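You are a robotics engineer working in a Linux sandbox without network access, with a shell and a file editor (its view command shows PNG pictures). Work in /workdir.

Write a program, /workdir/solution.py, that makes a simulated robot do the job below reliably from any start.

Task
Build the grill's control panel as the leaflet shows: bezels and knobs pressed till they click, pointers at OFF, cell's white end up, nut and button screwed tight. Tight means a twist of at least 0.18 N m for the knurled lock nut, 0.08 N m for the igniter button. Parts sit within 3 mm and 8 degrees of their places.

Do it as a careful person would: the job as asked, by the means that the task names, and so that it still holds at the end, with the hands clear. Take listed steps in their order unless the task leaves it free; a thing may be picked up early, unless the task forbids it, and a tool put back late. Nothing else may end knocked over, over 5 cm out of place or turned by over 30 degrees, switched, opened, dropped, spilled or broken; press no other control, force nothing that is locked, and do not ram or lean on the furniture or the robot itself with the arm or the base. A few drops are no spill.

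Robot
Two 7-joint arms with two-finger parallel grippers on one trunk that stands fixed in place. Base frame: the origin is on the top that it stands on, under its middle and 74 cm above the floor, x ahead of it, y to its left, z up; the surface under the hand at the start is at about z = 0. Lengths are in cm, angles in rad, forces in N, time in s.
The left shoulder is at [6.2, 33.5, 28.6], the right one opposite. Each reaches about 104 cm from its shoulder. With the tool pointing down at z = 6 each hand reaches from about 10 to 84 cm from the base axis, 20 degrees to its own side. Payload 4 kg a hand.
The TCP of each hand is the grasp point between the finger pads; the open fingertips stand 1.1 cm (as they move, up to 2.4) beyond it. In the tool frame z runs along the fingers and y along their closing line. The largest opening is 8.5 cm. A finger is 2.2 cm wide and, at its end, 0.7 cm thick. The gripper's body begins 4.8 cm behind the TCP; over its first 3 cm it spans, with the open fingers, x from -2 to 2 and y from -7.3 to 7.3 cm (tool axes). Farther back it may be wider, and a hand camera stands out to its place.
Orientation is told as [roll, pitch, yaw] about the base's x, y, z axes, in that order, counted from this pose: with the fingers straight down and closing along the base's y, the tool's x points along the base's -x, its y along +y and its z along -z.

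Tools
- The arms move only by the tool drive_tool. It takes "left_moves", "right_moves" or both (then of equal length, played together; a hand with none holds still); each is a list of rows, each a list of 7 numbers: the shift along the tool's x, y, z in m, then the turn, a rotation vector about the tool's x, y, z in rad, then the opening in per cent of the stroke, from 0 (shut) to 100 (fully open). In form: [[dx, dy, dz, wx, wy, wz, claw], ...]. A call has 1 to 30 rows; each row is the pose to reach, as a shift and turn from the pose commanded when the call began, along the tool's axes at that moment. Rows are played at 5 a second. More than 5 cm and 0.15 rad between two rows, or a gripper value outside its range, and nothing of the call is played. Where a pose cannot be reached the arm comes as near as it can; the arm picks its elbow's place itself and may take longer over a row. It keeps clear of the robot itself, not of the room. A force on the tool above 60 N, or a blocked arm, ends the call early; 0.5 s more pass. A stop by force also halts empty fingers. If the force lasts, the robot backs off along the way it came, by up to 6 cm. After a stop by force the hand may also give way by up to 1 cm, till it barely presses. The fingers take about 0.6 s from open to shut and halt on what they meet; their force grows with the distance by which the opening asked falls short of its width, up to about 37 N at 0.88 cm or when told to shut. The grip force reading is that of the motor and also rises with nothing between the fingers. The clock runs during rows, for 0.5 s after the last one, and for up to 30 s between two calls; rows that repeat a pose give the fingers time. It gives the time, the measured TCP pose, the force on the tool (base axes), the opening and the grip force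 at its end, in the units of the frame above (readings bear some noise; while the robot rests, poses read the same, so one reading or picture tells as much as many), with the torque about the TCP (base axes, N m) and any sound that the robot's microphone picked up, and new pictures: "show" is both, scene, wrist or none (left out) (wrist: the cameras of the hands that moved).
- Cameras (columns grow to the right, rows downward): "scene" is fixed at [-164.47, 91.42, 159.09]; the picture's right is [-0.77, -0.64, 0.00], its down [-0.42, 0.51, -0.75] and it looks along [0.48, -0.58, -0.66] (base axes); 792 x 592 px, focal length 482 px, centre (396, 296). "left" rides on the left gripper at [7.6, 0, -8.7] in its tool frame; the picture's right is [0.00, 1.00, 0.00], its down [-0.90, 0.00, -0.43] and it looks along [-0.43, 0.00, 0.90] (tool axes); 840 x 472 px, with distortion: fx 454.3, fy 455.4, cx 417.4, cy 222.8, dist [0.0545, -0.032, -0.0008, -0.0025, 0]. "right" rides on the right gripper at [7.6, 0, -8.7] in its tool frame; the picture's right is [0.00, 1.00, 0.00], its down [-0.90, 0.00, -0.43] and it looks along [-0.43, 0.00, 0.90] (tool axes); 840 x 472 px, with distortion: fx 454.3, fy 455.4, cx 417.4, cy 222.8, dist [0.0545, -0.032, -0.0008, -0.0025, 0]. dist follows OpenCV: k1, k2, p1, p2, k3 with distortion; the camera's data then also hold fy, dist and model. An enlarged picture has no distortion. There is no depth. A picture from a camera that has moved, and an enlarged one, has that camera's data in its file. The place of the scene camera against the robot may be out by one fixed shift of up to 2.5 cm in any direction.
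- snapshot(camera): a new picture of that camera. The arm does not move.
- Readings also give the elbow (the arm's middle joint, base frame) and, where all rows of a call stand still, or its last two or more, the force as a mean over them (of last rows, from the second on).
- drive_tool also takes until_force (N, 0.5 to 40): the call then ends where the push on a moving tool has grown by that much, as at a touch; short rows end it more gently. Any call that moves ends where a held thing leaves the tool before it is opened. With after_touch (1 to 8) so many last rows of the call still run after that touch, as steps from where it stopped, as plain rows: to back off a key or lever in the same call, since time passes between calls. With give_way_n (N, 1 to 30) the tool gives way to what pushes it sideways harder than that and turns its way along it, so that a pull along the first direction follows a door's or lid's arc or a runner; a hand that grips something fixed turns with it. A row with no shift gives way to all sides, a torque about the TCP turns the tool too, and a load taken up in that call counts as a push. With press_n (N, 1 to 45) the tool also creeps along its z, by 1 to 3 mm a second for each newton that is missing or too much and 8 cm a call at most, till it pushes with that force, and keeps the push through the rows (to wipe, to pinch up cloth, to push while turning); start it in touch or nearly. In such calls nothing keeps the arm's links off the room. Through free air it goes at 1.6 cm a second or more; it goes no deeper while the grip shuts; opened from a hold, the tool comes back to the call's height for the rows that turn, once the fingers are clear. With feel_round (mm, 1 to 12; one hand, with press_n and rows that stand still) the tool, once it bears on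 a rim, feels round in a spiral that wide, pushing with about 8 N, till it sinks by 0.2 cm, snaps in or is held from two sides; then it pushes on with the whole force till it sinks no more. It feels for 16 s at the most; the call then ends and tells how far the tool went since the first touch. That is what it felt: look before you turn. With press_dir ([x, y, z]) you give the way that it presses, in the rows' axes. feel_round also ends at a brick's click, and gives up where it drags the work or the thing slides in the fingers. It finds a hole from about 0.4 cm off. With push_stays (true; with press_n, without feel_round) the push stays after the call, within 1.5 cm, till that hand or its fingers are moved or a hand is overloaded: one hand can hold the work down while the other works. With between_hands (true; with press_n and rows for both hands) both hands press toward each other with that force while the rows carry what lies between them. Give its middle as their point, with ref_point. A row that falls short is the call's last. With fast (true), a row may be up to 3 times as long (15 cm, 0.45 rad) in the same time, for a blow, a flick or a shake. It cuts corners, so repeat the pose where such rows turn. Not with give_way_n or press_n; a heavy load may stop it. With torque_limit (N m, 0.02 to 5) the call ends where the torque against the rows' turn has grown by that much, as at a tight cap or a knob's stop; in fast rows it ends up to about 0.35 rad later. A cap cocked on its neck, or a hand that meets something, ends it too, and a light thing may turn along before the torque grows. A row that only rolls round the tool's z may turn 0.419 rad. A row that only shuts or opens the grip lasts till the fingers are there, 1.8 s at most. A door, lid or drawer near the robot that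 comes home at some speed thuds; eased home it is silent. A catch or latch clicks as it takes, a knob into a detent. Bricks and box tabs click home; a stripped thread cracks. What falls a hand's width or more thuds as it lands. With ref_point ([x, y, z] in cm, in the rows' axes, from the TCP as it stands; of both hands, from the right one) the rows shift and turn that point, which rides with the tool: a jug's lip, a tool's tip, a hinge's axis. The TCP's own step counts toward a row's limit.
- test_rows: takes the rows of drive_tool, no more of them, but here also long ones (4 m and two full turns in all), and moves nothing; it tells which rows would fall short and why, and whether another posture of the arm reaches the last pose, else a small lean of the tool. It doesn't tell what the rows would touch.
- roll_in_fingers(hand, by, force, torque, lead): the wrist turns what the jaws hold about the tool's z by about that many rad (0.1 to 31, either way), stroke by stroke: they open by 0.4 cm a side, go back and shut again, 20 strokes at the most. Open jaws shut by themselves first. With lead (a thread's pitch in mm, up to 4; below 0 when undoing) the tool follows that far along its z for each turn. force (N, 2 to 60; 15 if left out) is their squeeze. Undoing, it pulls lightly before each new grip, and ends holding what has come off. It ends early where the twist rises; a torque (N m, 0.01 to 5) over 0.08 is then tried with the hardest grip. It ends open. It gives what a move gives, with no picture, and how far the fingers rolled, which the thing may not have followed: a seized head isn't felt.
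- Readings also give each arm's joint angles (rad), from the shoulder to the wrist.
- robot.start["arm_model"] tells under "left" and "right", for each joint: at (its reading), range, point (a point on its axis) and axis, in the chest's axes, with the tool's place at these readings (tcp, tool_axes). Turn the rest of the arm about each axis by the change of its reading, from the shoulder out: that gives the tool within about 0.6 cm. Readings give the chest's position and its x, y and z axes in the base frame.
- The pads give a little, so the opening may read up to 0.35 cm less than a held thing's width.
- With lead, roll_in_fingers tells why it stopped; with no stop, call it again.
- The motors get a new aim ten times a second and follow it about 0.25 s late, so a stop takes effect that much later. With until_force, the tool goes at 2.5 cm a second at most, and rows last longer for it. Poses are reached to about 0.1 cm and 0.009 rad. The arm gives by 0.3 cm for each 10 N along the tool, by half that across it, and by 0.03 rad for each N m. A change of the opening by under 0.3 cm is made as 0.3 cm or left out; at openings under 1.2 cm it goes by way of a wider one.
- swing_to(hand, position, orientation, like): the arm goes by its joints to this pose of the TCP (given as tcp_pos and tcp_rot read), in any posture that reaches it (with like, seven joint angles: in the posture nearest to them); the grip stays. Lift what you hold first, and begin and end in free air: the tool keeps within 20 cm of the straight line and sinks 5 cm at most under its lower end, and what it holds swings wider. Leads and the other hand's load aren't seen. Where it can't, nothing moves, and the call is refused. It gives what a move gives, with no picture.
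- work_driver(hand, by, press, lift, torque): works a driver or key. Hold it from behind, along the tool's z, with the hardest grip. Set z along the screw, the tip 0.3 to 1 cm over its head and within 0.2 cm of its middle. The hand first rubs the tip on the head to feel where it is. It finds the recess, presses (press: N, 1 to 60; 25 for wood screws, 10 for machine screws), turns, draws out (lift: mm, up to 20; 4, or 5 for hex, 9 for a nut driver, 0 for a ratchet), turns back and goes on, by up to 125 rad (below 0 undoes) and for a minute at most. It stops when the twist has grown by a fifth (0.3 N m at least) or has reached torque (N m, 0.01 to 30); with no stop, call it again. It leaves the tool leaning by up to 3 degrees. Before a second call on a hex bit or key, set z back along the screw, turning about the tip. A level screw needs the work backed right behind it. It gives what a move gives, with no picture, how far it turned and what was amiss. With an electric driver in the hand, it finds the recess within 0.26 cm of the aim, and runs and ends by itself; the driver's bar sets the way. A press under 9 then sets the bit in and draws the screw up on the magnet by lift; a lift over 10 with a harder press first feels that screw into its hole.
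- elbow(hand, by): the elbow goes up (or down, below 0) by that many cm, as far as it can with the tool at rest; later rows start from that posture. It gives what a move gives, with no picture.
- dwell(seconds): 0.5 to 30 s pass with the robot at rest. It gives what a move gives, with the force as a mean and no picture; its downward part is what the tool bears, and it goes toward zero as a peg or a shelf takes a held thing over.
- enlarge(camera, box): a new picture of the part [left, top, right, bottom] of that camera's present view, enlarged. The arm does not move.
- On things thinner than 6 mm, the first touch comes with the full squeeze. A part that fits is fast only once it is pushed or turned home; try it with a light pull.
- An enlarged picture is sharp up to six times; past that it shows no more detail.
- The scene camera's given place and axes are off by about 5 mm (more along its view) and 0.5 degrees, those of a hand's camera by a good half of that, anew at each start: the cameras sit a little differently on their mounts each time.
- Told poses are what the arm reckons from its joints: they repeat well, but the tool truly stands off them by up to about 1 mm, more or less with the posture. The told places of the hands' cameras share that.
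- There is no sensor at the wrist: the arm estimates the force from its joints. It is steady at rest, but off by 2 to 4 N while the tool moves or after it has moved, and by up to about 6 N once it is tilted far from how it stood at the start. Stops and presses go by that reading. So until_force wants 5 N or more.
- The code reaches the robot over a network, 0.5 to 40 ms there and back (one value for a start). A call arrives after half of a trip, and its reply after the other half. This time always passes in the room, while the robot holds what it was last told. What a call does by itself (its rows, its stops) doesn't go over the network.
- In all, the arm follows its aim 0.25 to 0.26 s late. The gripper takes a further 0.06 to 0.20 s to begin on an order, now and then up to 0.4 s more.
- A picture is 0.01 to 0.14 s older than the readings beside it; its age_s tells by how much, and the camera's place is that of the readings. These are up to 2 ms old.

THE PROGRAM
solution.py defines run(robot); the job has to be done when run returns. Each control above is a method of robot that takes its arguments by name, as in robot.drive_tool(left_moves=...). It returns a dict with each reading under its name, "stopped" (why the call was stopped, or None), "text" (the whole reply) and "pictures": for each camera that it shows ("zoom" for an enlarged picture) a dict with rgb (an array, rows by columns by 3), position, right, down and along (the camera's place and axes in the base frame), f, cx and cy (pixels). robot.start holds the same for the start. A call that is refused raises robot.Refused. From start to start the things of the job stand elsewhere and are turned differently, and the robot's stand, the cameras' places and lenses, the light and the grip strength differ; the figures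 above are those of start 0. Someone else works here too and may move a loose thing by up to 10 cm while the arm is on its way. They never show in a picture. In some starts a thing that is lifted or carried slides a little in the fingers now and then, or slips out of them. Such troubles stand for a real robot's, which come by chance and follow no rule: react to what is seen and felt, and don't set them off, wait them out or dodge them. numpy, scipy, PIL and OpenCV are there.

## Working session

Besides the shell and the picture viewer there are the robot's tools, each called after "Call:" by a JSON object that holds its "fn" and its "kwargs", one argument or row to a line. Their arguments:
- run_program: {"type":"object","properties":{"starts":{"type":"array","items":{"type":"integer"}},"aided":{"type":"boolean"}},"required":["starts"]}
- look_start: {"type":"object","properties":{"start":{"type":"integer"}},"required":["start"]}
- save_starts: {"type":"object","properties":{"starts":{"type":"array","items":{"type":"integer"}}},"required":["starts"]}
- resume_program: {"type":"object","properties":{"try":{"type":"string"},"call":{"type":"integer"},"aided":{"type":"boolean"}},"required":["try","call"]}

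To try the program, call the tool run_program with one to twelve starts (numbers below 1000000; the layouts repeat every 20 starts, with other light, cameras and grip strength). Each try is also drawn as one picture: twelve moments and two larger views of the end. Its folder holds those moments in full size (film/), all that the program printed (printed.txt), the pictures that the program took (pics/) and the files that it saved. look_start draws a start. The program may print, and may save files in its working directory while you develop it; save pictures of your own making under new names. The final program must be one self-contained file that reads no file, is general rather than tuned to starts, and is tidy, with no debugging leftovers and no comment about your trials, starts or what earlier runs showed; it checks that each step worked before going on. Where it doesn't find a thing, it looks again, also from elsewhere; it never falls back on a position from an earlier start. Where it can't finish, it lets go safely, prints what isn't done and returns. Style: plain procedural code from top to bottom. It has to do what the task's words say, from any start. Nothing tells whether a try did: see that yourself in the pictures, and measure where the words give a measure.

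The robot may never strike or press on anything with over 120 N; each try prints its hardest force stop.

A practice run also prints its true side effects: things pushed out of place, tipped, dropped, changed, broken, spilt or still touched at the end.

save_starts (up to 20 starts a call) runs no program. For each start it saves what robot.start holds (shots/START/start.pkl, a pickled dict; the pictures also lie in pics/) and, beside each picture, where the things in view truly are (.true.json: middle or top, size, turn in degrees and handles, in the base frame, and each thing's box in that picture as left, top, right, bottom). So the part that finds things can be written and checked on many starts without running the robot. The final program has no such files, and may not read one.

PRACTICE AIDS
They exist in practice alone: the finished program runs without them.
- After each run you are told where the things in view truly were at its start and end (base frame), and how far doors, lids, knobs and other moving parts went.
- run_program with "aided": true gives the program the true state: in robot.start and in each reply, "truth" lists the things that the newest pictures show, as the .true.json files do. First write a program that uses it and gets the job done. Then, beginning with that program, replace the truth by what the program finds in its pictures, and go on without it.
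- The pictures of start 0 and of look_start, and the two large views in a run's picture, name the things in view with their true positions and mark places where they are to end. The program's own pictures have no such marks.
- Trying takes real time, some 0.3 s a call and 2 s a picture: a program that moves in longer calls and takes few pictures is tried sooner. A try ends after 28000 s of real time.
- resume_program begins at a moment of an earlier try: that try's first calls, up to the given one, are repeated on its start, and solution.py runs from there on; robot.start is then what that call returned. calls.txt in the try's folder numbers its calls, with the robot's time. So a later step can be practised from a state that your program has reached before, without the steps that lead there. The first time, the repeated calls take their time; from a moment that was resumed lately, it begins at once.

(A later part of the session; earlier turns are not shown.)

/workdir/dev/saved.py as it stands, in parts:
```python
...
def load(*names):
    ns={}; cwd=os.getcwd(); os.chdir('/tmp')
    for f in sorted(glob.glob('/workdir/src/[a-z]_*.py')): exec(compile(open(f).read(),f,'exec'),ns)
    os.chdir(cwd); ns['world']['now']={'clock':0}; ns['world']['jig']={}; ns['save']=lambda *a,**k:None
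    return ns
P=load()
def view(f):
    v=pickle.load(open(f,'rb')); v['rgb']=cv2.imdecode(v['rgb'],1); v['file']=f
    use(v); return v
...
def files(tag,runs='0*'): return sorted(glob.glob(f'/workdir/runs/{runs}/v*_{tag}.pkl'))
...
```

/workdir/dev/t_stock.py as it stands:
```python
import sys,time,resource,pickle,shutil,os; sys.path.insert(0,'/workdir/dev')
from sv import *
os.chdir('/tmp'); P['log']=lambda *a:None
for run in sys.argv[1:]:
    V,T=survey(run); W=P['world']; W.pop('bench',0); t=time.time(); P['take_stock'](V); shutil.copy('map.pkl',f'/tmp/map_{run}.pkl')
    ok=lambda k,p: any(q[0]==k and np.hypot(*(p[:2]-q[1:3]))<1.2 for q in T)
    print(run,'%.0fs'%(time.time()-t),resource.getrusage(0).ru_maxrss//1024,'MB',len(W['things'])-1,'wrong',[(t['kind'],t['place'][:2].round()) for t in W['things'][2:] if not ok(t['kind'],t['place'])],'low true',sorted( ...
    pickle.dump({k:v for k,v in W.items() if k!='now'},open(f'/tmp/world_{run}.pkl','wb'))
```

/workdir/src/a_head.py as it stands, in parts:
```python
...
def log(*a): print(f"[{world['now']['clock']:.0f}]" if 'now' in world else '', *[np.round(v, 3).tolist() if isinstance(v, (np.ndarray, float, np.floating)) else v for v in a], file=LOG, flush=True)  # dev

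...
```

Call:
{"fn": "run_program", "kwargs": {
  "starts": [3,4,8,6,10,11],
  "aided": true
}}

```text
start 3: the program ran to its end; ended at 1617 s after 875 calls; force stops 0; side effects: none; picture: runs/024_start3/film.png
truly, at the start (base frame, cm): control panel middle [44.7, -6.0, 1.7], turned -88.0 degrees; gas valve middle [18.5, -16.1, 3.2], turned 108.0 degrees; gas valve middle [13.9, 12.6, 3.2], turned -54.0 degrees; gas valve middle [42.5, 24.6, 3.2], turned 66.0 degrees; gas valve middle [15.3, 4.8, 3.2], turned 111.0 degrees; igniter module middle [51.3, 25.6, 3.7], turned 87.0 degrees; igniter cell middle [55.1, 38.8, 2.5], turned -119.0 degrees; knob bezel middle [32.1, -40.8, 0.7], turned -61.0 degrees; knob bezel middle [44.3, -36.8, 0.7], turned -87.0 degrees; control knob middle [42.1, -52.1, 1.6], turned -106.0 degrees; knob bezel middle [64.8, -36.7, 0.7], turned 25.0 degrees; control knob middle [50.9, -47.4, 1.6], turned -57.0 degrees; knurled lock nut middle [57.8, 26.8, 0.5], turned 165.0 degrees; igniter button middle [38.0, 40.9, 1.3], turned 174.0 degrees; leaflet middle [63.9, -5.8, 13.3], turned -88.0 degrees; kebab skewer middle [30.1, 47.1, 9.1], turned -90.0 degrees
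truly, at the end (base frame, cm): control panel middle [30.0, -6.0, 6.5], turned -90.0 degrees; gas valve middle [31.2, -24.5, 5.2], turned -90.0 degrees; gas valve middle [31.2, -14.5, 5.2], turned -90.0 degrees; knob bezel middle [30.0, -24.5, 6.6], turned -144.0 degrees; control knob middle [30.0, -24.5, 8.4], turned -90.0 degrees; control knob middle [30.0, 2.5, 8.4], turned -89.0 degrees; control knob middle [30.0, -14.6, 8.4], turned -90.0 degrees; knob bezel middle [30.0, -14.5, 6.6], turned 114.0 degrees; igniter button middle [27.1, -6.0, 8.9], turned 103.0 degrees; kebab skewer middle [25.1, 56.1, 9.1], turned -90.0 degrees; kebab skewer middle [25.1, 51.4, 9.1], turned -90.0 degrees; kebab skewer middle [30.1, 55.9, 9.1], turned -90.0 degrees; kebab skewer middle [25.1, 47.1, 9.1], turned -90.0 degrees; kebab skewer middle [30.1, 51.6, 9.1], turned -90.0 degrees; kebab skewer middle [30.1, 47.1, 9.1], turned -90.0 degrees; rub tin middle [7.5, -75.5, 0.8], turned -6.0 degrees

start 4: the program ran to its end; ended at 2190 s after 1140 calls; force stops 0; side effects: none; picture: runs/024_start4/film.png
truly, at the start (base frame, cm): control panel middle [44.2, -1.9, 1.7], turned -91.0 degrees; gas valve middle [41.5, 30.8, 3.2], turned 68.0 degrees; gas valve middle [15.3, 28.5, 3.2], turned -148.0 degrees; igniter module middle [62.6, 45.4, 3.7], turned -33.0 degrees; control knob middle [32.4, -42.9, 1.6], turned -149.0 degrees; knob bezel middle [41.2, -31.2, 0.7], turned -87.0 degrees; control knob middle [42.1, -40.0, 1.6], turned 91.0 degrees; knob bezel middle [53.8, -31.8, 0.7], turned -88.0 degrees; control knob middle [54.0, -48.2, 1.6], turned 76.0 degrees; knurled lock nut middle [52.8, 30.7, 0.5], turned -33.0 degrees; igniter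 button middle [45.2, 48.1, 1.3], turned 106.0 degrees; leaflet middle [63.0, 1.2, 13.3], turned -92.0 degrees; kebab skewer middle [30.1, 52.1, 9.1], turned -90.0 degrees; kebab skewer middle [25.1, 52.1, 9.1], turned -90.0 degrees; kebab skewer middle [30.1, 56.6, 9.1], turned -90.0 degrees; kebab skewer middle [25.1, 56.4, 9.1], turned -90.0 degrees
truly, at the end (base frame, cm): control panel middle [30.0, -1.0, 6.5], turned -90.0 degrees; gas valve middle [31.2, -19.5, 5.2], turned -90.0 degrees; knob bezel middle [30.0, -9.5, 6.6], turned -79.0 degrees; knob bezel middle [30.0, -19.5, 6.6], turned 8.0 degrees; knob bezel middle [30.0, 17.5, 6.6], turned -43.0 degrees; control knob middle [30.0, 17.5, 8.4], turned -90.0 degrees; kebab skewer middle [25.1, 61.1, 9.1], turned -90.0 degrees; kebab skewer middle [25.1, 56.4, 9.1], turned -90.0 degrees; kebab skewer middle [25.1, 52.1, 9.1], turned -90.0 degrees; kebab skewer middle [30.1, 60.9, 9.1], turned -90.0 degrees; kebab skewer middle [30.1, 56.6, 9.1], turned -90.0 degrees; kebab skewer middle [30.1, 52.1, 9.1], turned -90.0 degrees; rub tin middle [7.5, -70.5, 0.8], turned -6.0 degrees; smoking chips carton middle [21.5, -71.0, 0.8], turned 5.0 degrees; spit handle middle [36.5, 69.0, 2.3], turned -90.0 degrees
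Stopped: no knob could be found and built in
Not done: knob

start 8: the program ran to its end; ended at 2342 s after 1029 calls; force stops 0; side effects: none; picture: runs/024_start8/film.png
truly, at the start (base frame, cm): control panel middle [45.8, -1.2, 1.7], turned -90.0 degrees; gas valve middle [17.8, -0.4, 3.2], turned -1.0 degrees; gas valve middle [32.8, 38.4, 3.2], turned 111.0 degrees; igniter module middle [39.4, 30.7, 3.7], turned -7.0 degrees; igniter cell middle [55.4, 35.8, 2.5], turned 82.0 degrees; knob bezel middle [16.2, -35.2, 0.7], turned -102.0 degrees; control knob middle [26.5, -43.2, 1.6], turned -11.0 degrees; knob bezel middle [28.0, -33.5, 0.7], turned -61.0 degrees; control knob middle [35.8, -47.7, 1.6], turned -147.0 degrees; knob bezel middle [42.6, -31.3, 0.7], turned -60.0 degrees; control knob middle [47.5, -40.2, 1.6], turned 165.0 degrees; knob bezel middle [57.1, -34.4, 0.7], turned 158.0 degrees; control knob middle [56.2, -43.0, 1.6], turned -112.0 degrees; knurled lock nut middle [64.2, 25.2, 0.5], turned 127.0 degrees; igniter button middle [45.5, 28.5, 1.3], turned -55.0 degrees; kebab skewer middle [30.1, 52.1, 9.1], turned -90.0 degrees
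truly, at the end (base frame, cm): control panel middle [45.8, -1.2, 1.7], turned -90.0 degrees; gas valve middle [31.2, -9.5, 5.2], turned -90.0 degrees; gas valve middle [31.2, 17.5, 5.2], turned -90.0 degrees; gas valve middle [31.2, 7.5, 5.2], turned -90.0 degrees; gas valve middle [31.2, -19.5, 5.2], turned -90.0 degrees; igniter module middle [10.5, -11.4, 2.0], turned 73.0 degrees; igniter cell middle [55.4, 35.8, 2.5], turned 82.0 degrees; knob bezel middle [16.2, -35.2, 0.7], turned -102.0 degrees; control knob middle [26.5, -43.2, 1.6], turned -11.0 degrees; knob bezel middle [28.0, -33.5, 0.7], turned -61.0 degrees; control knob middle [35.8, -47.7, 1.6], turned -147.0 degrees; knob bezel middle [42.6, -31.3, 0.7], turned -60.0 degrees; control knob middle [47.5, -40.2, 1.6], turned 165.0 degrees; knob bezel middle [57.1, -34.4, 0.7], turned 158.0 degrees; control knob middle [56.2, -43.0, 1.6], turned -112.0 degrees; knurled lock nut middle [64.2, 25.2, 0.5], turned 127.0 degrees
Stopped: no module could be found and built in
Not done: module, panel, nut, cell, button, bezel, bezel, bezel, bezel, knob, knob, knob, knob

start 6: the program ran to its end; ended at 969 s after 469 calls; force stops 0; side effects: none; picture: runs/024_start6/film.png
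truly, at the start (base frame, cm): control panel middle [45.7, -6.0, 1.7], turned -91.0 degrees; gas valve middle [43.5, 22.4, 3.2], turned 158.0 degrees; gas valve middle [66.9, 27.5, 3.2], turned -129.0 degrees; igniter module middle [58.6, 25.0, 3.7], turned -151.0 degrees; igniter cell middle [39.9, 36.2, 2.5], turned -19.0 degrees; knob bezel middle [18.8, -37.4, 0.7], turned -166.0 degrees; control knob middle [17.6, -54.8, 1.6], turned 17.0 degrees; knob bezel middle [30.0, -36.9, 0.7], turned 15.0 degrees; control knob middle [26.5, -48.8, 1.6], turned -117.0 degrees; knob bezel middle [38.9, -38.0, 0.7], turned 79.0 degrees; control knob middle [40.1, -47.5, 1.6], turned 99.0 degrees; knob bezel middle [60.2, -36.3, 0.7], turned -99.0 degrees; control knob middle [50.4, -46.0, 1.6], turned 54.0 degrees; knurled lock nut middle [51.5, 22.6, 0.5], turned -107.0 degrees; igniter button middle [48.9, 31.0, 1.3], turned -168.0 degrees; leaflet middle [63.9, -3.3, 13.3], turned -88.0 degrees
truly, at the end (base frame, cm): control panel middle [45.7, -6.0, 1.7], turned -91.0 degrees; gas valve middle [31.2, 12.5, 5.2], turned -90.0 degrees; gas valve middle [31.2, -24.5, 5.2], turned -90.0 degrees; gas valve middle [31.2, 2.5, 5.2], turned -90.0 degrees; gas valve middle [31.2, -14.6, 5.2], turned -90.0 degrees; igniter module middle [22.7, -5.7, 2.7], turned 90.0 degrees; igniter cell middle [39.9, 36.2, 2.5], turned -19.0 degrees; knob bezel middle [18.8, -37.4, 0.7], turned -166.0 degrees; control knob middle [17.6, -54.8, 1.6], turned 17.0 degrees; knob bezel middle [30.0, -36.9, 0.7], turned 15.0 degrees; control knob middle [26.5, -48.8, 1.6], turned -117.0 degrees; knob bezel middle [38.9, -38.0, 0.7], turned 79.0 degrees; control knob middle [40.1, -47.5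, 1.6], turned 99.0 degrees; knob bezel middle [60.2, -36.3, 0.7], turned -99.0 degrees; control knob middle [50.4, -46.0, 1.6], turned 54.0 degrees; knurled lock nut middle [51.5, 22.6, 0.5], turned -107.0 degrees
Stopped: no module could be found and built in
Not done: module, panel, nut, cell, button, bezel, bezel, bezel, bezel, knob, knob, knob, knob

start 10: the program ran to its end; ended at 1221 s after 613 calls; force stops 0; side effects: none; picture: runs/024_start10/film.png
truly, at the start (base frame, cm): control panel middle [44.6, 12.0, 1.7], turned -93.0 degrees; gas valve middle [35.5, 57.3, 3.2], turned 75.0 degrees; gas valve middle [17.7, 44.1, 3.2], turned 116.0 degrees; gas valve middle [23.5, 53.2, 3.2], turned 68.0 degrees; igniter module middle [43.4, 61.7, 3.7], turned 175.0 degrees; igniter cell middle [55.0, 52.0, 2.5], turned 140.0 degrees; knob bezel middle [12.6, -4.9, 0.7], turned -119.0 degrees; control knob middle [11.4, -17.5, 1.6], turned 110.0 degrees; knob bezel middle [33.8, -19.4, 0.7], turned -89.0 degrees; control knob middle [21.7, -30.2, 1.6], turned -94.0 degrees; knob bezel middle [42.6, -19.9, 0.7], turned -90.0 degrees; control knob middle [34.6, -34.4, 1.6], turned 149.0 degrees; knob bezel middle [60.0, -16.6, 0.7], turned -89.0 degrees; control knob middle [52.1, -34.2, 1.6], turned -60.0 degrees; knurled lock nut middle [45.0, 42.1, 0.5], turned 89.0 degrees; igniter button middle [59.9, 54.4, 1.3], turned -133.0 degrees
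truly, at the end (base frame, cm): control panel middle [30.0, 14.0, 6.5], turned -90.0 degrees; gas valve middle [31.2, 22.5, 5.2], turned -90.0 degrees; gas valve middle [31.2, 5.4, 5.2], turned -90.0 degrees; gas valve middle [31.2, 32.5, 5.2], turned -90.0 degrees; knob bezel middle [12.6, -4.9, 0.7], turned -119.0 degrees; control knob middle [11.4, -17.5, 1.6], turned 110.0 degrees; knob bezel middle [33.8, -19.4, 0.7], turned -89.0 degrees; control knob middle [21.7, -30.2, 1.6], turned -94.0 degrees; knob bezel middle [42.6, -19.9, 0.7], turned -90.0 degrees; control knob middle [34.6, -34.4, 1.6], turned 149.0 degrees; knob bezel middle [60.0, -16.6, 0.7], turned -89.0 degrees; control knob middle [52.1, -34.2, 1.6], turned -60.0 degrees; knurled lock nut middle [27.1, 14.0, 6.8], turned 9.0 degrees; igniter button middle [41.7, 24.8, 1.4], turned -90.0 degrees; kebab skewer middle [25.1, 67.1, 9.1], turned -90.0 degrees; kebab skewer middle [25.1, 71.4, 9.1], turned -90.0 degrees
Stopped: no button could be found and built in
Not done: button, bezel, bezel, bezel, bezel, knob, knob, knob, knob

start 11: the program ran to its end; ended at 674 s after 333 calls; force stops 0; side effects: none; picture: runs/024_start11/film.png
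truly, at the start (base frame, cm): control panel middle [45.2, 9.0, 1.7], turned -90.0 degrees; gas valve middle [44.1, 39.3, 3.2], turned -135.0 degrees; gas valve middle [36.1, 40.7, 3.2], turned -170.0 degrees; gas valve middle [58.2, 40.1, 3.2], turned -43.0 degrees; gas valve middle [28.2, 45.8, 3.2], turned -114.0 degrees; igniter module middle [19.2, 20.1, 3.7], turned -117.0 degrees; igniter cell middle [36.3, 62.8, 2.5], turned 61.0 degrees; knob bezel middle [18.1, -15.9, 0.7], turned -92.0 degrees; control knob middle [18.4, -36.8, 1.6], turned -176.0 degrees; knob bezel middle [24.0, -24.5, 0.7], turned -107.0 degrees; control knob middle [32.1, -35.6, 1.6], turned -118.0 degrees; knob bezel middle [42.5, -26.2, 0.7], turned -63.0 degrees; control knob middle [44.2, -35.1, 1.6], turned 127.0 degrees; knob bezel middle [52.2, -24.1, 0.7], turned 41.0 degrees; control knob middle [63.6, -20.8, 1.6], turned 170.0 degrees; knurled lock nut middle [54.6, 32.9, 0.5], turned -79.0 degrees
truly, at the end (base frame, cm): control panel middle [45.2, 9.0, 1.7], turned -90.0 degrees; gas valve middle [38.5, 20.3, 1.1], turned 0.0 degrees; gas valve middle [31.2, 17.4, 5.2], turned -90.0 degrees; gas valve middle [31.2, 27.4, 5.2], turned -90.0 degrees; gas valve middle [31.2, 0.4, 5.2], turned -90.0 degrees; igniter module middle [19.2, 20.1, 3.7], turned -117.0 degrees; igniter cell middle [36.3, 62.8, 2.5], turned 61.0 degrees; knob bezel middle [18.1, -15.9, 0.7], turned -92.0 degrees; control knob middle [18.4, -36.8, 1.6], turned -176.0 degrees; knob bezel middle [24.0, -24.5, 0.7], turned -107.0 degrees; control knob middle [32.1, -35.6, 1.6], turned -118.0 degrees; knob bezel middle [42.5, -26.2, 0.7], turned -63.0 degrees; control knob middle [44.2, -35.1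, 1.6], turned 127.0 degrees; knob bezel middle [52.2, -24.1, 0.7], turned 41.0 degrees; control knob middle [63.6, -20.8, 1.6], turned 170.0 degrees; knurled lock nut middle [54.6, 32.9, 0.5], turned -79.0 degrees
Stopped: no valve could be found and built in
Not done: valve, module, panel, nut, cell, button, bezel, bezel, bezel, bezel, knob, knob, knob, knob
```

```bash
cd /workdir && cat > dev/rec.sh <<'EOF'
#!/bin/bash
# the lines of a run from each injected or real drop till that part is seated
for d in /workdir/runs/$1; do echo "== $d"; awk '/INJECTED|DROPPED/{on=1} on{print} /seated/{on=0}' $d/log.txt | grep -v "fallen? \|   test \|  grip \|lowered\|press\|heard\|put down\|rolled\|DROPPED\|on top" | cut -c1-${2:-150} | awk '{k=$2$3; if(k==p && $2=="NO"){next} p=k; print}'; done
EOF
chmod +x dev/rec.sh; dev/rec.sh '024_start[3]' 135 | head -60
```

```text
== /workdir/runs/024_start3
[338] INJECTED valve [25.15, -7.79, 15.14, 3.48, 0.0] 9 17
[342]   truth [([31.2, 12.5, 5.2], -90.0, 0), ([7.3, 7.6, 2.6], -168.0, 90), ([31.2, 2.5, 5.2], -90.0, 0), ([31.2, -14.5, 5.2], -90.0, 
[396] found fallen valve 0.528 [6.648, 9.827, -4.4, 1.794]
[438] choose valve (2.9, -18.5) right at [6.648, 9.827, -4.4, 1.794] yaw 4.935 pitch -0.3 w 0.75 cost -30.696 relay end [16.494, 9.145,
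[445]   sight fallen 0.666 [0.038, -0.054, 0.09] [([7.3, 7.6, 2.6], -168.0, 90)]
[459]    posture right [16.47, 9.01, 15.35, 5.23, 1.147] [-0.148, 1.29, -1.23, 2.316, 0.475, -0.03, 1.098]
[459]   held [-0.147, -0.027, -0.006] 0.0 -0.001 [0.564, 0.628] truly [0.554, 0.074, 0.147] -0.01 tilt 7
[483] choose valve (2.9, -18.5) right at [16.033, 9.942, 0.0, 5.245] yaw 8.386 pitch 0 w 2.2 cost 8.796  end [29.934, -24.537, 6.027, 3
[488]   sight valve [16.006, 9.962, 0.0, -1.062] [0.99, 0.562] ERR [-0.01, 0.01, 0.0, 0.0] tilt 0
[500]   STOP right stopped in row 6 (right hand): the held thing left the tool; the commanded pose is now the [23.1, -0.87, 15.0, 2.36,
[503]   truth [([31.2, 12.5, 5.2], -90.0, 0), ([20.9, 3.6, 3.2], -142.0, 0), ([31.2, 2.5, 5.2], -90.0, 0), ([31.2, -14.5, 5.2], -90.0, 
[503] found valve 1.542 [20.107, 4.616, 0.0, 5.375] ERR [-0.05, 0.07, 0.0, -0.0] tilt 0
[506] choose valve (2.9, -18.5) right at [20.107, 4.616, 0.0, 5.375] yaw 8.517 pitch 0 w 2.2 cost 7.385  end [29.934, -24.537, 6.027, 3
[511]   sight valve [20.122, 4.551, 0.0, -0.907] [0.992, 0.571] ERR [-0.04, 0.0, 0.0, 0.0] tilt 0
[526]   held [0.018, -0.026, -0.001] -0.0 0.001 [0.742, 0.745] truly [0.057, 0.026, -0.02] 0.002 tilt 0
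[536]   seated valve 0.644 [-0.036, -0.017, 0.0, -0.001] ERR [-0.07, 0.06, 0.0, -0.0] tilt 0
[565] INJECTED module [44.68, 16.53, 15.99, 1.536, 0.0] 5 18
[568]   truth [([44.7, 16.6, 5.2], 86.0, 0)]
[625] found fallen module 0.63 [44.701, 16.599, 1.51, 0.0]
[667] choose module (0, 0) left at [44.701, 16.599, 1.51, 0.0] yaw 1.571 pitch 0 w 2.05 cost -44.7 relay end [47.004, 43.003, 7.885, 2.
[669]   sight fallen 0.743 [0.029, -0.029, 0.013] [([44.7, 16.6, 5.2], 86.0, 0)]
[682]   held [-0.069, 0.02, -0.002] 0.0 -0.001 [0.776, 0.761] truly [-0.03, 0.054, -0.037] 3.14 tilt 1
[691] choose module (0, 0) left at [47.094, 42.974, 0.0, 0.455] yaw 2.026 pitch 0 w 2.8 cost 0.0  end [27.117, -6.027, 6.237, 1.57, 0.0
[693]   sight module [47.083, 42.887, 0.0, 0.448] [0.999, 0.798] ERR [-0.02, -0.01, 0.0, -0.01] tilt 0
[707]   held [-0.031, 0.008, -0.003] 0.0 -0.0 [0.769, 0.791] truly [0.026, 0.03, 0.04] 3.138 tilt 0
[718]   seated module 0.793 [0.03, 0.014, 0.0, 0.003] ERR [0.02, -0.03, -0.0, -0.0] tilt 0
[946] INJECTED cell [55.1, 38.85, 17.05, 1.311, 0.002] 1 22
[949]   truth [([55.1, 38.9, 2.5], -104.0, 0)]
[949] found cell 1.716 [54.95, 38.5, 0.0, 0.0] ERR [-0.15, -0.3, 0.0, 0.0] tilt 0
[949] choose cell (0, 0) left at [54.95, 38.5, 0.0, 0.0] yaw 1.309 pitch 0 w 1.4 cost 4.667  end [27.117, -6.027, 10.306, 0.261, 0.0]
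[951]   sight cell [55.097, 38.873, 0.0, 0.0] [0.994, 0.819] ERR [-0.0, -0.03, 0.0, 0.0] tilt 0
[966]   held [-0.043, -0.044, -0.002] -0.0 0.0 [0.722, 0.772] truly [0.004, -0.07, -0.12] -0.241 tilt 0
[975]   seated cell 0.77 [0.018, 0.021, 0.0, -0.0] ERR [0.02, -0.03, 0.0, 0.0] tilt 0
[1494] INJECTED knob [15.81, -49.76, 12.68, 1.537, -0.501] 2 11
[1497]   truth [([12.7, -52.7, 1.6], -153.0, 0), ([30.0, 2.5, 8.4], -89.0, 0), ([30.0, -14.6, 8.4], -90.0, 0), ([30.0, 12.5, 8.4], -89.
[1520] found knob 1.654 [12.726, -52.442, 0.0, 5.052] ERR [0.03, 0.26, 0.0, -0.13] tilt 0
[1534] choose knob (2.9, -18.5) right at [12.726, -52.442, 0.0, 5.052] yaw 7.146 pitch -0.3 w 4.5 cost 5.9 relay end [35.0, -50.364, 3.
[1542]    posture right [10.7, -54.74, 12.25, 0.868, -0.299] [-0.878, 0.408, 0.962, 2.323, -0.572, 0.953, -0.005]
[1542]   sight knob [12.666, -52.653, 0.0, -1.102] [0.946, 0.754] ERR [-0.03, 0.05, 0.0, -0.0] tilt 0
[1555]   held [-0.016, 0.007, -0.0] -0.0 0.017 [0.777, 0.779] truly [-0.082, -0.012, 0.017] -0.007 tilt 0
[1570] choose knob (2.9, -18.5) right at [35.0, -50.011, 0.0, -0.378] yaw 1.193 pitch 0 w 4.5 cost 0.0  end [29.934, -24.537, 10.232, 1
[1574]   sight knob [35.018, -49.944, 0.0, -0.38] [0.949, 0.747] ERR [-0.08, 0.06, 0.0, 0.0] tilt 0
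[1585]   held [0.019, 0.015, 0.004] -0.0 -0.017 [0.737, 0.744] truly [0.015, -0.073, 0.07] -0.003 tilt 0
[1610]   seated knob 0.588 [0.034, 0.027, 0.0, 0.007] ERR [-0.07, -0.04, -0.0, -0.0] tilt 0
```

```bash
cd /workdir && for s in 4 8 6 10 11; do echo "== $s"; awk '/INJECTED/{n=NR} {l[NR]=$0} END{for(i=n;i<=NR;i++) print l[i]}' runs/024_start$s/log.txt | grep -v "   test \|  grip \|lowered\|press\|heard\|put down\|rolled\|DROPPED\|on top" | cut -c1-150 | awk '/fallen\?/{if($8+0<0.3 && $7+0<0.3) next} {print}' | head -14; grep -c INJECTED runs/024_start$s/log.txt; done
```

```text
== 4
[1664] INJECTED knob [33.66, -28.04, 15.77, 1.785, -0.002] 6 22
[1667]   truth [([18.1, -42.4, 1.6], -156.0, 0)]
[1747]    fallen? knob [33.1, -18.04, 6.3] 0.322 [32.612, -19.331, 10.463] tilt 2.847
[1747]    fallen? knob [24.9, -22.89, 3.0] 0.391 [26.898, -22.427, 3.832] tilt 1.603
[1747]    fallen? knob [23.745, -22.634, 1.4] 0.481 [23.835, -22.141, 2.065] tilt 1.503
[1747]    fallen? knob [24.799, -20.439, 3.0] 0.486 [23.831, -18.133, 2.2] tilt 1.515
[1747] found fallen knob 0.486 [26.027, -18.125, 0.123, 0.004]
[1789] choose knob (2.9, 18.5) right at [42.263, -39.988, 0.0, 3.215] yaw 3.215 pitch 0 w 4.5 cost 0.717  end [29.987, 17.48, 10.232, 6.284, 0.0]
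[1792]   sight knob [42.123, -39.991, 0.0, -3.128] [0.945, 0.703] ERR [0.02, 0.01, 0.0, -0.0] tilt 0
[1812]   held [-0.011, 0.029, -0.003] -0.0 -0.001 [0.73, 0.738] truly [-0.067, -0.017, 0.05] -0.011 tilt 0
[1838]   seated knob 0.608 [-0.004, -0.032, 0.0, -0.002] ERR [-0.01, -0.02, -0.0, 0.0] tilt 0
[1850] choose knob (2.9, 8.5) right at [54.03, -48.345, 0.0, 2.803] yaw 7.515 pitch 0 w 4.5 cost 0.155  end [29.997, 7.48, 10.232, 4.713, 0.0]
[1855]   sight knob [53.92, -48.299, 0.0, 2.885] [0.95, 0.666] ERR [-0.08, -0.1, 0.0, -0.01] tilt 0
[1875]   held [-0.052, -0.016, -0.007] 0.0 0.011 [0.773, 0.76] truly [-0.127, -0.03, 0.01] 0.003 tilt 0
5
== 8
[744] INJECTED module [27.24, -0.96, 12.29, 1.574, 0.002] 19 19
[747]   truth [([10.5, -11.4, 2.0], 73.0, 90)]
[821]    fallen? module [27.094, -1.003, 1.7] 0.37 [23.951, -0.858, 1.543] tilt 1.532
[821]    fallen? module [30.3, -0.71, 3.0] 0.336 [29.649, -1.764, 10.724] tilt 2.999
[821]    fallen? module [29.9, -5.66, 3.0] 0.406 [30.229, -8.978, 3.488] tilt 1.85
[821]    fallen? module [29.95, 5.04, 3.0] 0.419 [30.078, 8.573, 3.685] tilt 1.658
[821]    fallen? module [29.5, 9.69, 6.3] 0.323 [29.89, 7.429, 8.48] tilt 1.871
[821]    fallen? module [29.939, 10.662, 3.0] 0.468 [30.3, 9.062, 4.474] tilt 1.76
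[821]    fallen? module [29.9, -13.16, 3.0] 0.312 [30.458, -10.913, 4.296] tilt 1.718
[821]    fallen? module [29.968, 13.951, 3.0] 0.316 [30.114, 17.601, 4.938] tilt 1.852
[941]    fallen? module [27.094, -1.003, 1.7] 0.429 [24.026, -0.991, 1.208] tilt 1.559
[941]    fallen? module [30.1, -0.86, 3.0] 0.352 [29.772, 0.014, 10.418] tilt 2.964
[941]    fallen? module [30.0, 2.19, 3.0] 0.386 [29.793, 3.296, 10.298] tilt 3.035
[941]    fallen? module [30.027, -4.069, 3.0] 0.317 [29.719, -5.076, 10.757] tilt 3.037
3
== 6
[600] INJECTED module [27.02, -5.86, 12.46, 1.571, 0.005] 22 22
[603]   truth [([22.7, -5.7, 2.7], 90.0, 120)]
[678]    fallen? module [27.112, -6.026, 1.7] 0.405 [24.371, -5.657, 5.165] tilt 2.211
[678]    fallen? module [24.336, -6.191, 3.0] 0.686 [25.878, -5.678, 4.796] tilt 2.068
[678]    fallen? module [24.199, -5.79, 0.0] 0.686 [25.878, -5.678, 4.795] tilt 2.068
[678]    fallen? module [24.7, -4.56, 3.0] 0.688 [25.879, -5.679, 4.792] tilt 2.068
[678]    fallen? module [23.759, -6.669, 1.4] 0.686 [25.878, -5.678, 4.794] tilt 2.067
[678]    fallen? module [23.481, -4.491, 1.4] 0.686 [25.878, -5.678, 4.795] tilt 2.068
[678]    fallen? module [22.41, -6.966, 0.0] 0.686 [25.878, -5.678, 4.795] tilt 2.068
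[678]    fallen? module [22.502, -4.324, 0.0] 0.684 [25.878, -5.678, 4.796] tilt 2.068
[678] found fallen module 0.688 [20.253, -5.715, -4.658, -3.135]
[678]   NO PLAN [[20.3, -5.7, -4.7, -3.1]]
[801]    fallen? module [27.112, -6.026, 1.7] 0.371 [24.304, -5.522, 5.191] tilt 2.22
[801]    fallen? module [24.376, -5.057, 3.0] 0.433 [23.076, -5.0, 8.064] tilt 3.07
2
== 10
[872] INJECTED button [42.91, 26.37, 15.73, 2.091, -0.004] 13 21
[875]   truth [([41.7, 24.8, 1.4], -90.0, 90)]
[930]    fallen? button [36.15, 23.77, 0.0] 0.327 [36.427, 22.953, 2.56] tilt 1.204
[930]    fallen? button [36.1, 30.67, 0.0] 0.314 [34.513, 29.685, 2.439] tilt 1.971
[930]    fallen? button [35.6, 33.37, 3.0] 0.439 [35.352, 34.483, 4.417] tilt 1.169
[1056]    fallen? button [35.55, 24.97, 3.0] 0.475 [35.372, 25.244, 4.447] tilt 1.162
[1056] found fallen button 0.475 [34.088, 25.244, 3.603, -3.142]
[1056]   NO PLAN [[34.1, 25.2, 3.6, -3.1]]
[1185]    fallen? button [34.125, 27.954, 6.3] 0.476 [32.814, 28.264, 6.856] tilt 1.983
[1185]    fallen? button [35.8, 24.97, 3.0] 0.403 [34.954, 24.312, 3.471] tilt 1.15
[1185] found fallen button 0.476 [34.097, 28.258, 4.896, -0.005]
[1185]   NO PLAN [[34.1, 28.3, 4.9, -0.0]]
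[1222] END 9 left
3
== 11
[243] INJECTED valve [37.16, 28.49, 13.04, 2.701, 0.0] 5 11
[246]   truth [([38.5, 20.3, 1.1], 0.0, 111), ([36.1, 40.7, 3.2], -170.0, 0), ([31.2, 27.4, 5.2], -90.0, 0), ([28.2, 45.8, 3.2], -114.0, 0)]
[311]    fallen? valve [36.887, 19.915, 0.0] 0.358 [36.003, 18.621, 2.595] tilt 1.937
[311]    fallen? valve [37.9, 21.09, 0.0] 0.366 [35.922, 18.639, 2.62] tilt 1.919
[311]    fallen? valve [38.467, 19.557, 1.4] 0.313 [35.965, 18.597, 2.323] tilt 1.9
[311]    fallen? valve [38.5, 19.34, 0.0] 0.388 [35.946, 18.633, 2.619] tilt 1.932
[311] found fallen valve 0.388 [38.909, 22.953, -4.4, 0.97]
[353] choose valve (2.9, 8.5) left at [35.956, 41.946, 0.0, 4.895] yaw 8.037 pitch 0 w 2.2 cost 0.3  end [30.032, 17.449, 6.027, 3.142, 0.0]
[358]   sight valve [36.018, 41.908, 0.0, -1.396] [0.923, 0.651] ERR [0.13, 0.03, 0.0, -0.0] tilt 0
[370]   held [0.073, -0.003, 0.005] -0.0 0.0 [0.71, 0.709] truly [-0.001, -0.022, 0.02] 0.007 tilt 0
[379]   seated valve 0.61 [0.074, -0.023, 0.0, -0.003] ERR [0.03, 0.05, 0.0, 0.0] tilt 0
[386] choose valve (2.9, -8.5) left at [27.152, 46.379, 0.0, 5.861] yaw 9.003 pitch 0 w 2.2 cost 0.243  end [30.045, 0.449, 6.027, 3.142, 0.0]
[392]   sight valve [27.219, 46.362, 0.0, -0.43] [0.99, 0.566] ERR [0.11, 0.07, 0.0, -0.01] tilt 0
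[407]   held [-0.005, -0.039, 0.002] -0.0 0.0 [0.726, 0.732] truly [-0.052, -0.081, -0.01] -0.004 tilt 0
1
```

```bash
cd /workdir && for s in 6 11 4; do echo "== $s"; grep -n "found fallen\|NO PLAN" runs/024_start$s/log.txt | tail -4 | cut -c1-120; awk '/found fallen/{n=NR} {l[NR]=$0} END{for(i=n+1;i<=n+3;i++) print l[i]}' runs/024_start$s/log.txt | cut -c1-170; grep -c "   test" runs/024_start$s/log.txt; done; grep -h -A4 "found fallen" runs/024_start6/log.txt | grep -v "fallen?" | head -12 | cut -c1-170
```

```text
== 6
96:[801] found fallen module 0.676 [20.26, -5.641, -5.188, -3.141]
97:[801]   NO PLAN [[20.3, -5.6, -5.2, -3.1]]
105:[933] found fallen module 0.658 [20.225, -5.727, -4.703, -3.133]
106:[933]   NO PLAN [[20.2, -5.7, -4.7, -3.1]]
[933]   NO PLAN [[20.2, -5.7, -4.7, -3.1]]
[969] END 13 left

1
== 11
59:[509] found fallen valve 0.395 [39.035, 22.87, -4.4, 0.936]
60:[509]   NO PLAN [[39.0, 22.9, -4.4, 0.9]]
69:[638] found fallen valve 0.353 [39.1, 22.769, -4.4, 0.926]
70:[638]   NO PLAN [[39.1, 22.8, -4.4, 0.9]]
[638]   NO PLAN [[39.1, 22.8, -4.4, 0.9]]
[674] END 14 left

0
== 4
284:[1967]   NO PLAN [[26.0, -18.1, 0.1, 0.0]]
288:[2040]   NO PLAN [[24.3, -1.4, -0.0, 0.1]]
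303:[2154] found fallen knob 0.47 [26.056, -22.041, -0.304, -0.001]
304:[2154]   NO PLAN [[26.1, -22.0, -0.3, -0.0]]
[2154]   NO PLAN [[26.1, -22.0, -0.3, -0.0]]
[2190] END 1 left

0
[367] found fallen valve 0.408 [38.958, -2.731, -2.877, -2.48]
[409] choose valve (2.9, -8.5) left at [38.958, -2.731, -2.877, -2.48] yaw 0.662 pitch -0.5 w 0.75 cost -41.513 relay end [18.845, -9.506, 6.239, 0.262, 1.115]
[415]   sight fallen 0.429 [-0.1, 0.057, 0.028] [([40.1, -0.3, 2.6], -162.0, 90)]
[423]   grip 0.64 43.1 [-0.006, -0.0, 0.06, 0.004, -0.001] [-0.9, 0.8, -0.9]
[428]    posture left [18.87, -9.44, 15.14, 0.257, 1.112] [0.223, 1.203, -0.977, 1.525, -0.138, 1.183, 1.993]
--
[678] found fallen module 0.688 [20.253, -5.715, -4.658, -3.135]
[678]   NO PLAN [[20.3, -5.7, -4.7, -3.1]]
--
[801] found fallen module 0.676 [20.26, -5.641, -5.188, -3.141]
[801]   NO PLAN [[20.3, -5.6, -5.2, -3.1]]
--
```

```bash
cd /workdir && timeout 560 python3 dev/t_stock.py 024_start6 024_start11 024_start4 024_start8 024_start10 | cut -c1-200
```

```text
024_start6 77s 430 MB 17 wrong [] low true [(1.31, 'valve'), (1.33, 'valve')] high false [(0.47, 'nut'), (0.94, 'nut')]
024_start11 65s 430 MB 17 wrong [('button', array([51., 53.]))] low true [(1.05, 'knob'), (1.43, 'bezel')] high false [(0.65, 'nut'), (1.81, 'button')]
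024_start4 70s 435 MB 17 wrong [] low true [(1.41, 'valve'), (1.51, 'valve')] high false [(0.92, 'nut'), (1.07, 'nut')]
024_start8 79s 435 MB 17 wrong [] low true [(1.41, 'bezel'), (1.47, 'bezel')] high false [(0.81, 'knob'), (0.82, 'nut')]
024_start10 82s 435 MB 17 wrong [] low true [(1.45, 'valve'), (1.46, 'valve')] high false [(1.03, 'nut'), (1.12, 'nut')]
```

```bash
cd /workdir && cat > dev/t_noplan.py <<'EOF'
import sys,time; sys.path.insert(0,'/workdir/dev')
from saved import *
import re,json
W=P['world']; P['log']=lambda *a:None
def state(run,kind,spot):
    W.update(pickle.load(open(f'/tmp/world_{run}.pkl','rb'))); W['lost']={}
    fs=files('again_'+kind,run); V=[view(f) for f in fs[-20:]]; W['things']=[t for t in V[0]['things'] if 'lie' not in t]
    cache=f'/tmp/fallen_{run}.pkl'
    if not os.path.exists(cache): pickle.dump(P['fit_fallen'](P['nearest_views'](V,np.array(spot)),kind,np.array(spot)),open(cache,'wb'))
    s,where=pickle.load(open(cache,'rb')); P['enter'](kind,**P['as_fallen'](kind,where)); return W['things'][-1],V,s
CASES=[('024_start6','module',[23.5,-5.7,1.4,0]),('024_start11','valve',[38.5,19.3,0,0]),('024_start4','knob',[23.7,-22.6,1.4,0]),('024_start8','module',[10.5,-11,0,0]),('024_start10','button',[41.7,24.8,0,0])]
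if __name__=='__main__':
  for run,kind,spot in CASES:
    t,V,s=state(run,kind,spot); posts=P['obstacles'](t); print(run,round(s,2),t['place'].round(2),'axis z',t['lie'][2,2].round(2))
    W['seat costs']=P['seat_costs'](kind,P['PARTS'][kind]['seats'][0])
    o=[x for x in P['grasp_options'](kind) if x['thing'] is t]; print('  options',[(x['hand'],round(x['yaw'],1),x['pitch'],round(x['cost'])) for x in o[:4]])
    if o: continue
    for grip,yaw,pitch,extra in P['grips_on'](t):
        pose=P['grasp_pose'](t['place'],grip,yaw,pitch); b=P['hand_balls'](grip[0]+1.6); g=P['gaps'](b,pose,posts); k=g.argmin()
        print('   ',round(yaw,2),pitch,round(extra),'gap',g.min().round(2),b[k].round(1),[(h,round(np.linalg.norm(P['wrist'](h,pose))),round(abs(P['wrap'](P['twist'](h,pose))),2)) for h in P['SIDE']])
EOF
python3 dev/t_noplan.py
```

```text
024_start6 0.66 [20.22 -5.73 -4.7  -3.13] axis z -0.47
  options []
    -3.13 0 -32 gap 3.27 [0.7 2.2 1.9 0.5] [('left', 42, np.float64(1.91)), ('right', 32, np.float64(2.05))]
    0.01 0 -37 gap 3.27 [-0.7 -2.2  1.9  0.5] [('left', 42, np.float64(1.24)), ('right', 32, np.float64(1.09))]
    -3.13 0.3 -35 gap 3.25 [0.7 2.2 1.9 0.5] [('left', 40, np.float64(1.67)), ('right', 28, np.float64(1.74))]
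    0.01 0.3 -33 gap 3.31 [-0.7 -2.2  0.7  0.5] [('left', 46, np.float64(1.04)), ('right', 37, np.float64(0.86))]
    0.01 -0.3 -40 gap 3.23 [  8.2   0.  -10.    3.2] [('left', 40, np.float64(1.47)), ('right', 28, np.float64(1.4))]
    -3.13 0.5 -37 gap -0.52 [  0.   0. -31.   5.] [('left', 39, np.float64(1.52)), ('right', 28, np.float64(1.52))]
    0.01 0.5 -30 gap 2.98 [ 0.  -2.8 -2.2  1.4] [('left', 49, np.float64(0.93)), ('right', 41, np.float64(0.75))]
    0.01 -0.5 -42 gap -0.52 [  0.   0. -31.   5.] [('left', 39, np.float64(1.62)), ('right', 28, np.float64(1.62))]
    -3.13 0.75 -40 gap -1.78 [  0.   0. -31.   5.] [('left', 40, np.float64(1.36)), ('right', 29, np.float64(1.29))]
    0.01 -0.75 -45 gap -1.78 [  0.   0. -31.   5.] [('left', 40, np.float64(1.78)), ('right', 29, np.float64(1.85))]
    0.01 -0.6 -43 gap -1.82 [  0.   0. -31.   5.] [('left', 40, np.float64(1.69)), ('right', 28, np.float64(1.72))]
    -3.13 0.95 -42 gap -2.07 [  0.   0. -24.   5.] [('left', 42, np.float64(1.26)), ('right', 31, np.float64(1.16))]
    -3.13 1.1 -44 gap -1.58 [  0.   0. -24.   5.] [('left', 44, np.float64(1.2)), ('right', 33, np.float64(1.08))]
024_start11 0.35 [39.1  22.77 -4.4   0.93] axis z -0.37
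  options []
    0.93 0 -33 gap -1.49 [-0.7 -1.5  2.   0.5] [('left', 35, np.float64(1.24)), ('right', 65, np.float64(0.12))]
    4.07 0 -38 gap -1.49 [0.7 1.5 2.  0.5] [('left', 35, np.float64(1.9)), ('right', 65, np.float64(3.03))]
    0.93 0.3 -36 gap -1.38 [-0.7 -1.5  2.   0.5] [('left', 39, np.float64(1.0)), ('right', 75, np.float64(0.1))]
    4.07 0.3 -34 gap -1.56 [0.7 1.5 2.  0.5] [('left', 33, np.float64(1.62)), ('right', 56, np.float64(3.01))]
    4.07 -0.3 -41 gap -1.38 [0.7 1.5 2.  0.5] [('left', 39, np.float64(2.14)), ('right', 75, np.float64(3.04))]
    0.93 0.5 -39 gap -1.28 [-0.7 -1.5  2.   0.5] [('left', 42, np.float64(0.89)), ('right', 81, np.float64(0.09))]
    4.07 0.5 -32 gap -0.81 [-0.7  1.5  2.   0.5] [('left', 33, np.float64(1.44)), ('right', 50, np.float64(2.99))]
    4.07 -0.5 -44 gap -1.28 [0.7 1.5 2.  0.5] [('left', 42, np.float64(2.26)), ('right', 81, np.float64(3.05))]
    0.93 0.75 -41 gap -1.14 [-0.7 -1.5  2.   0.5] [('left', 47, np.float64(0.78)), ('right', 87, np.float64(0.09))]
    4.07 -0.75 -46 gap -1.14 [0.7 1.5 2.  0.5] [('left', 47, np.float64(2.37)), ('right', 87, np.float64(3.06))]
    4.07 -0.6 -45 gap -1.23 [0.7 1.5 2.  0.5] [('left', 44, np.float64(2.31)), ('right', 83, np.float64(3.05))]
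    0.93 0.95 -44 gap -1.02 [-0.7 -1.5  2.   0.5] [('left', 51, np.float64(0.72)), ('right', 92, np.float64(0.08))]
    0.93 1.1 -45 gap -1.68 [-0.7 -1.5  0.8  0.5] [('left', 53, np.float64(0.68)), ('right', 95, np.float64(0.08))]
024_start4 0.45 [ 26.11 -20.58  -0.27  -0.  ] axis z 0.1
  options []
    -0.0 0 -39 gap -2.91 [ 0.   4.  -2.7  1.4] [('left', 58, np.float64(1.21)), ('right', 24, np.float64(0.58))]
    3.14 0 -44 gap -2.91 [ 0.  -4.  -2.7  1.4] [('left', 58, np.float64(1.93)), ('right', 24, np.float64(2.56))]
    -0.0 0.3 -42 gap -4.06 [ 0.   4.  -2.7  1.4] [('left', 62, np.float64(1.07)), ('right', 32, np.float64(0.42))]
    3.14 0.3 -40 gap -2.75 [ 0.7 -3.4  1.4  0.5] [('left', 55, np.float64(1.77)), ('right', 17, np.float64(2.24))]
    -0.0 -0.3 -35 gap -2.75 [-0.7  3.4  1.4  0.5] [('left', 55, np.float64(1.38)), ('right', 17, np.float64(0.9))]
    3.14 -0.3 -47 gap -4.06 [ 0.  -4.  -2.7  1.4] [('left', 62, np.float64(2.07)), ('right', 32, np.float64(2.72))]
    -0.0 0.5 -44 gap -4.77 [ 0.   4.  -2.7  1.4] [('left', 65, np.float64(0.99)), ('right', 38, np.float64(0.35))]
    3.14 0.5 -37 gap -2.73 [ 0.7 -3.4  1.4  0.5] [('left', 54, np.float64(1.66)), ('right', 14, np.float64(1.9))]
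    -0.0 -0.5 -32 gap -2.73 [-0.7  3.4  1.4  0.5] [('left', 54, np.float64(1.48)), ('right', 14, np.float64(1.24))]
    3.14 -0.5 -48 gap -4.77 [ 0.  -4.  -2.7  1.4] [('left', 65, np.float64(2.15)), ('right', 38, np.float64(2.79))]
    -0.0 0.75 -48 gap -6.05 [ 0.   4.9 -3.5  1.5] [('left', 69, np.float64(0.91)), ('right', 44, np.float64(0.3))]
    3.14 0.75 -34 gap -2.66 [ 0.7 -3.4  1.4  0.5] [('left', 54, np.float64(1.54)), ('right', 13, np.float64(1.41))]
    3.14 -0.75 -48 gap -6.05 [ 0.  -4.9 -3.5  1.5] [('left', 69, np.float64(2.23)), ('right', 44, np.float64(2.84))]
    -0.0 -0.6 -31 gap -2.71 [-0.7  3.4  1.4  0.5] [('left', 54, np.float64(1.53)), ('right', 13, np.float64(1.44))]
    3.14 -0.6 -48 gap -5.58 [ 0.  -4.9 -3.5  1.5] [('left', 66, np.float64(2.19)), ('right', 40, np.float64(2.81))]
    -0.0 0.95 -48 gap -6.38 [ 0.   4.9 -3.5  1.5] [('left', 72, np.float64(0.86)), ('right', 48, np.float64(0.28))]
    3.14 0.95 -31 gap -2.58 [ 0.7 -3.4  1.4  0.5] [('left', 55, np.float64(1.46)), ('right', 16, np.float64(1.12))]
    -0.0 1.1 -48 gap -6.33 [ 0.   4.9 -3.5  1.5] [('left', 74, np.float64(0.84)), ('right', 52, np.float64(0.26))]
    3.14 1.1 -29 gap -2.51 [ 0.7 -3.4  1.4  0.5] [('left', 56, np.float64(1.41)), ('right', 20, np.float64(0.97))]
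024_start8 0.5 [11.42 -8.81 -4.45  1.25] axis z -0.01
  options [('right', np.float64(4.4), -0.75, -41), ('right', np.float64(4.4), -0.6, -41), ('right', np.float64(4.4), -0.5, -41), ('left', np.float64(4.4), -0.6, -41)]
024_start10 0.48 [41.66 24.86  0.24  3.12] axis z 0.05
  options [('left', np.float64(3.1), 0.3, -34), ('right', np.float64(6.3), 0, -33), ('right', np.float64(3.1), 0.3, -32), ('left', np.float64(3.1), 0, -32)]
```

```bash
cd /workdir && cat > /tmp/p.py <<'EOF'
import sys; sys.path.insert(0,'/workdir/dev')
from t_noplan import *
import cProfile,pstats
run,kind,spot=CASES[3]; t,V,s=state(run,kind,spot); near=P['nearest_views'](V,np.array(spot))
cProfile.run("print(P['fit_fallen'](near,kind,np.array(spot,float))[0])",'/tmp/prof'); pstats.Stats('/tmp/prof').sort_stats('cumtime').print_stats(14)
EOF
python3 /tmp/p.py | grep -v "^$" | cut -c1-130 | head -24
```

```text
0.502429618156565
Sat Jan  2 02:28:51 2027    /tmp/prof
         2735527 function calls (2735524 primitive calls) in 26.142 seconds
   Ordered by: cumulative time
   List reduced from 200 to 14 due to restriction <14>
   ncalls  tottime  percall  cumtime  percall filename:lineno(function)
        1    0.000    0.000   26.142   26.142 {built-in method builtins.exec}
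        1    0.000    0.000   26.142   26.142 <string>:1(<module>)
        1    0.023    0.023   26.142   26.142 /workdir/src/d_vision.py:278(fit_fallen)
      284    0.664    0.002   12.413    0.044 /workdir/src/d_vision.py:182(fit_edges)
      852    0.386    0.000   12.030    0.014 /workdir/src/d_vision.py:157(visible_edges)
     6133    5.467    0.001   11.305    0.002 /workdir/src/c_parts.py:33(material)
     6736    0.956    0.000    6.387    0.001 /workdir/src/d_vision.py:189(pixels)
    77464    6.103    0.000    6.103    0.000 {method 'reduce' of 'numpy.ufunc' objects}
    22080    2.983    0.000    3.496    0.000 /workdir/src/d_vision.py:61(project)
       16    0.003    0.000    2.760    0.173 /workdir/src/d_vision.py:218(fit_shape)
     4971    0.055    0.000    1.995    0.000 /workdir/src/d_vision.py:81(sample)
       56    0.001    0.000    1.587    0.028 /workdir/src/d_vision.py:280(rated)
      168    0.184    0.001    1.586    0.009 /workdir/src/d_vision.py:269(rightly_coloured)
```

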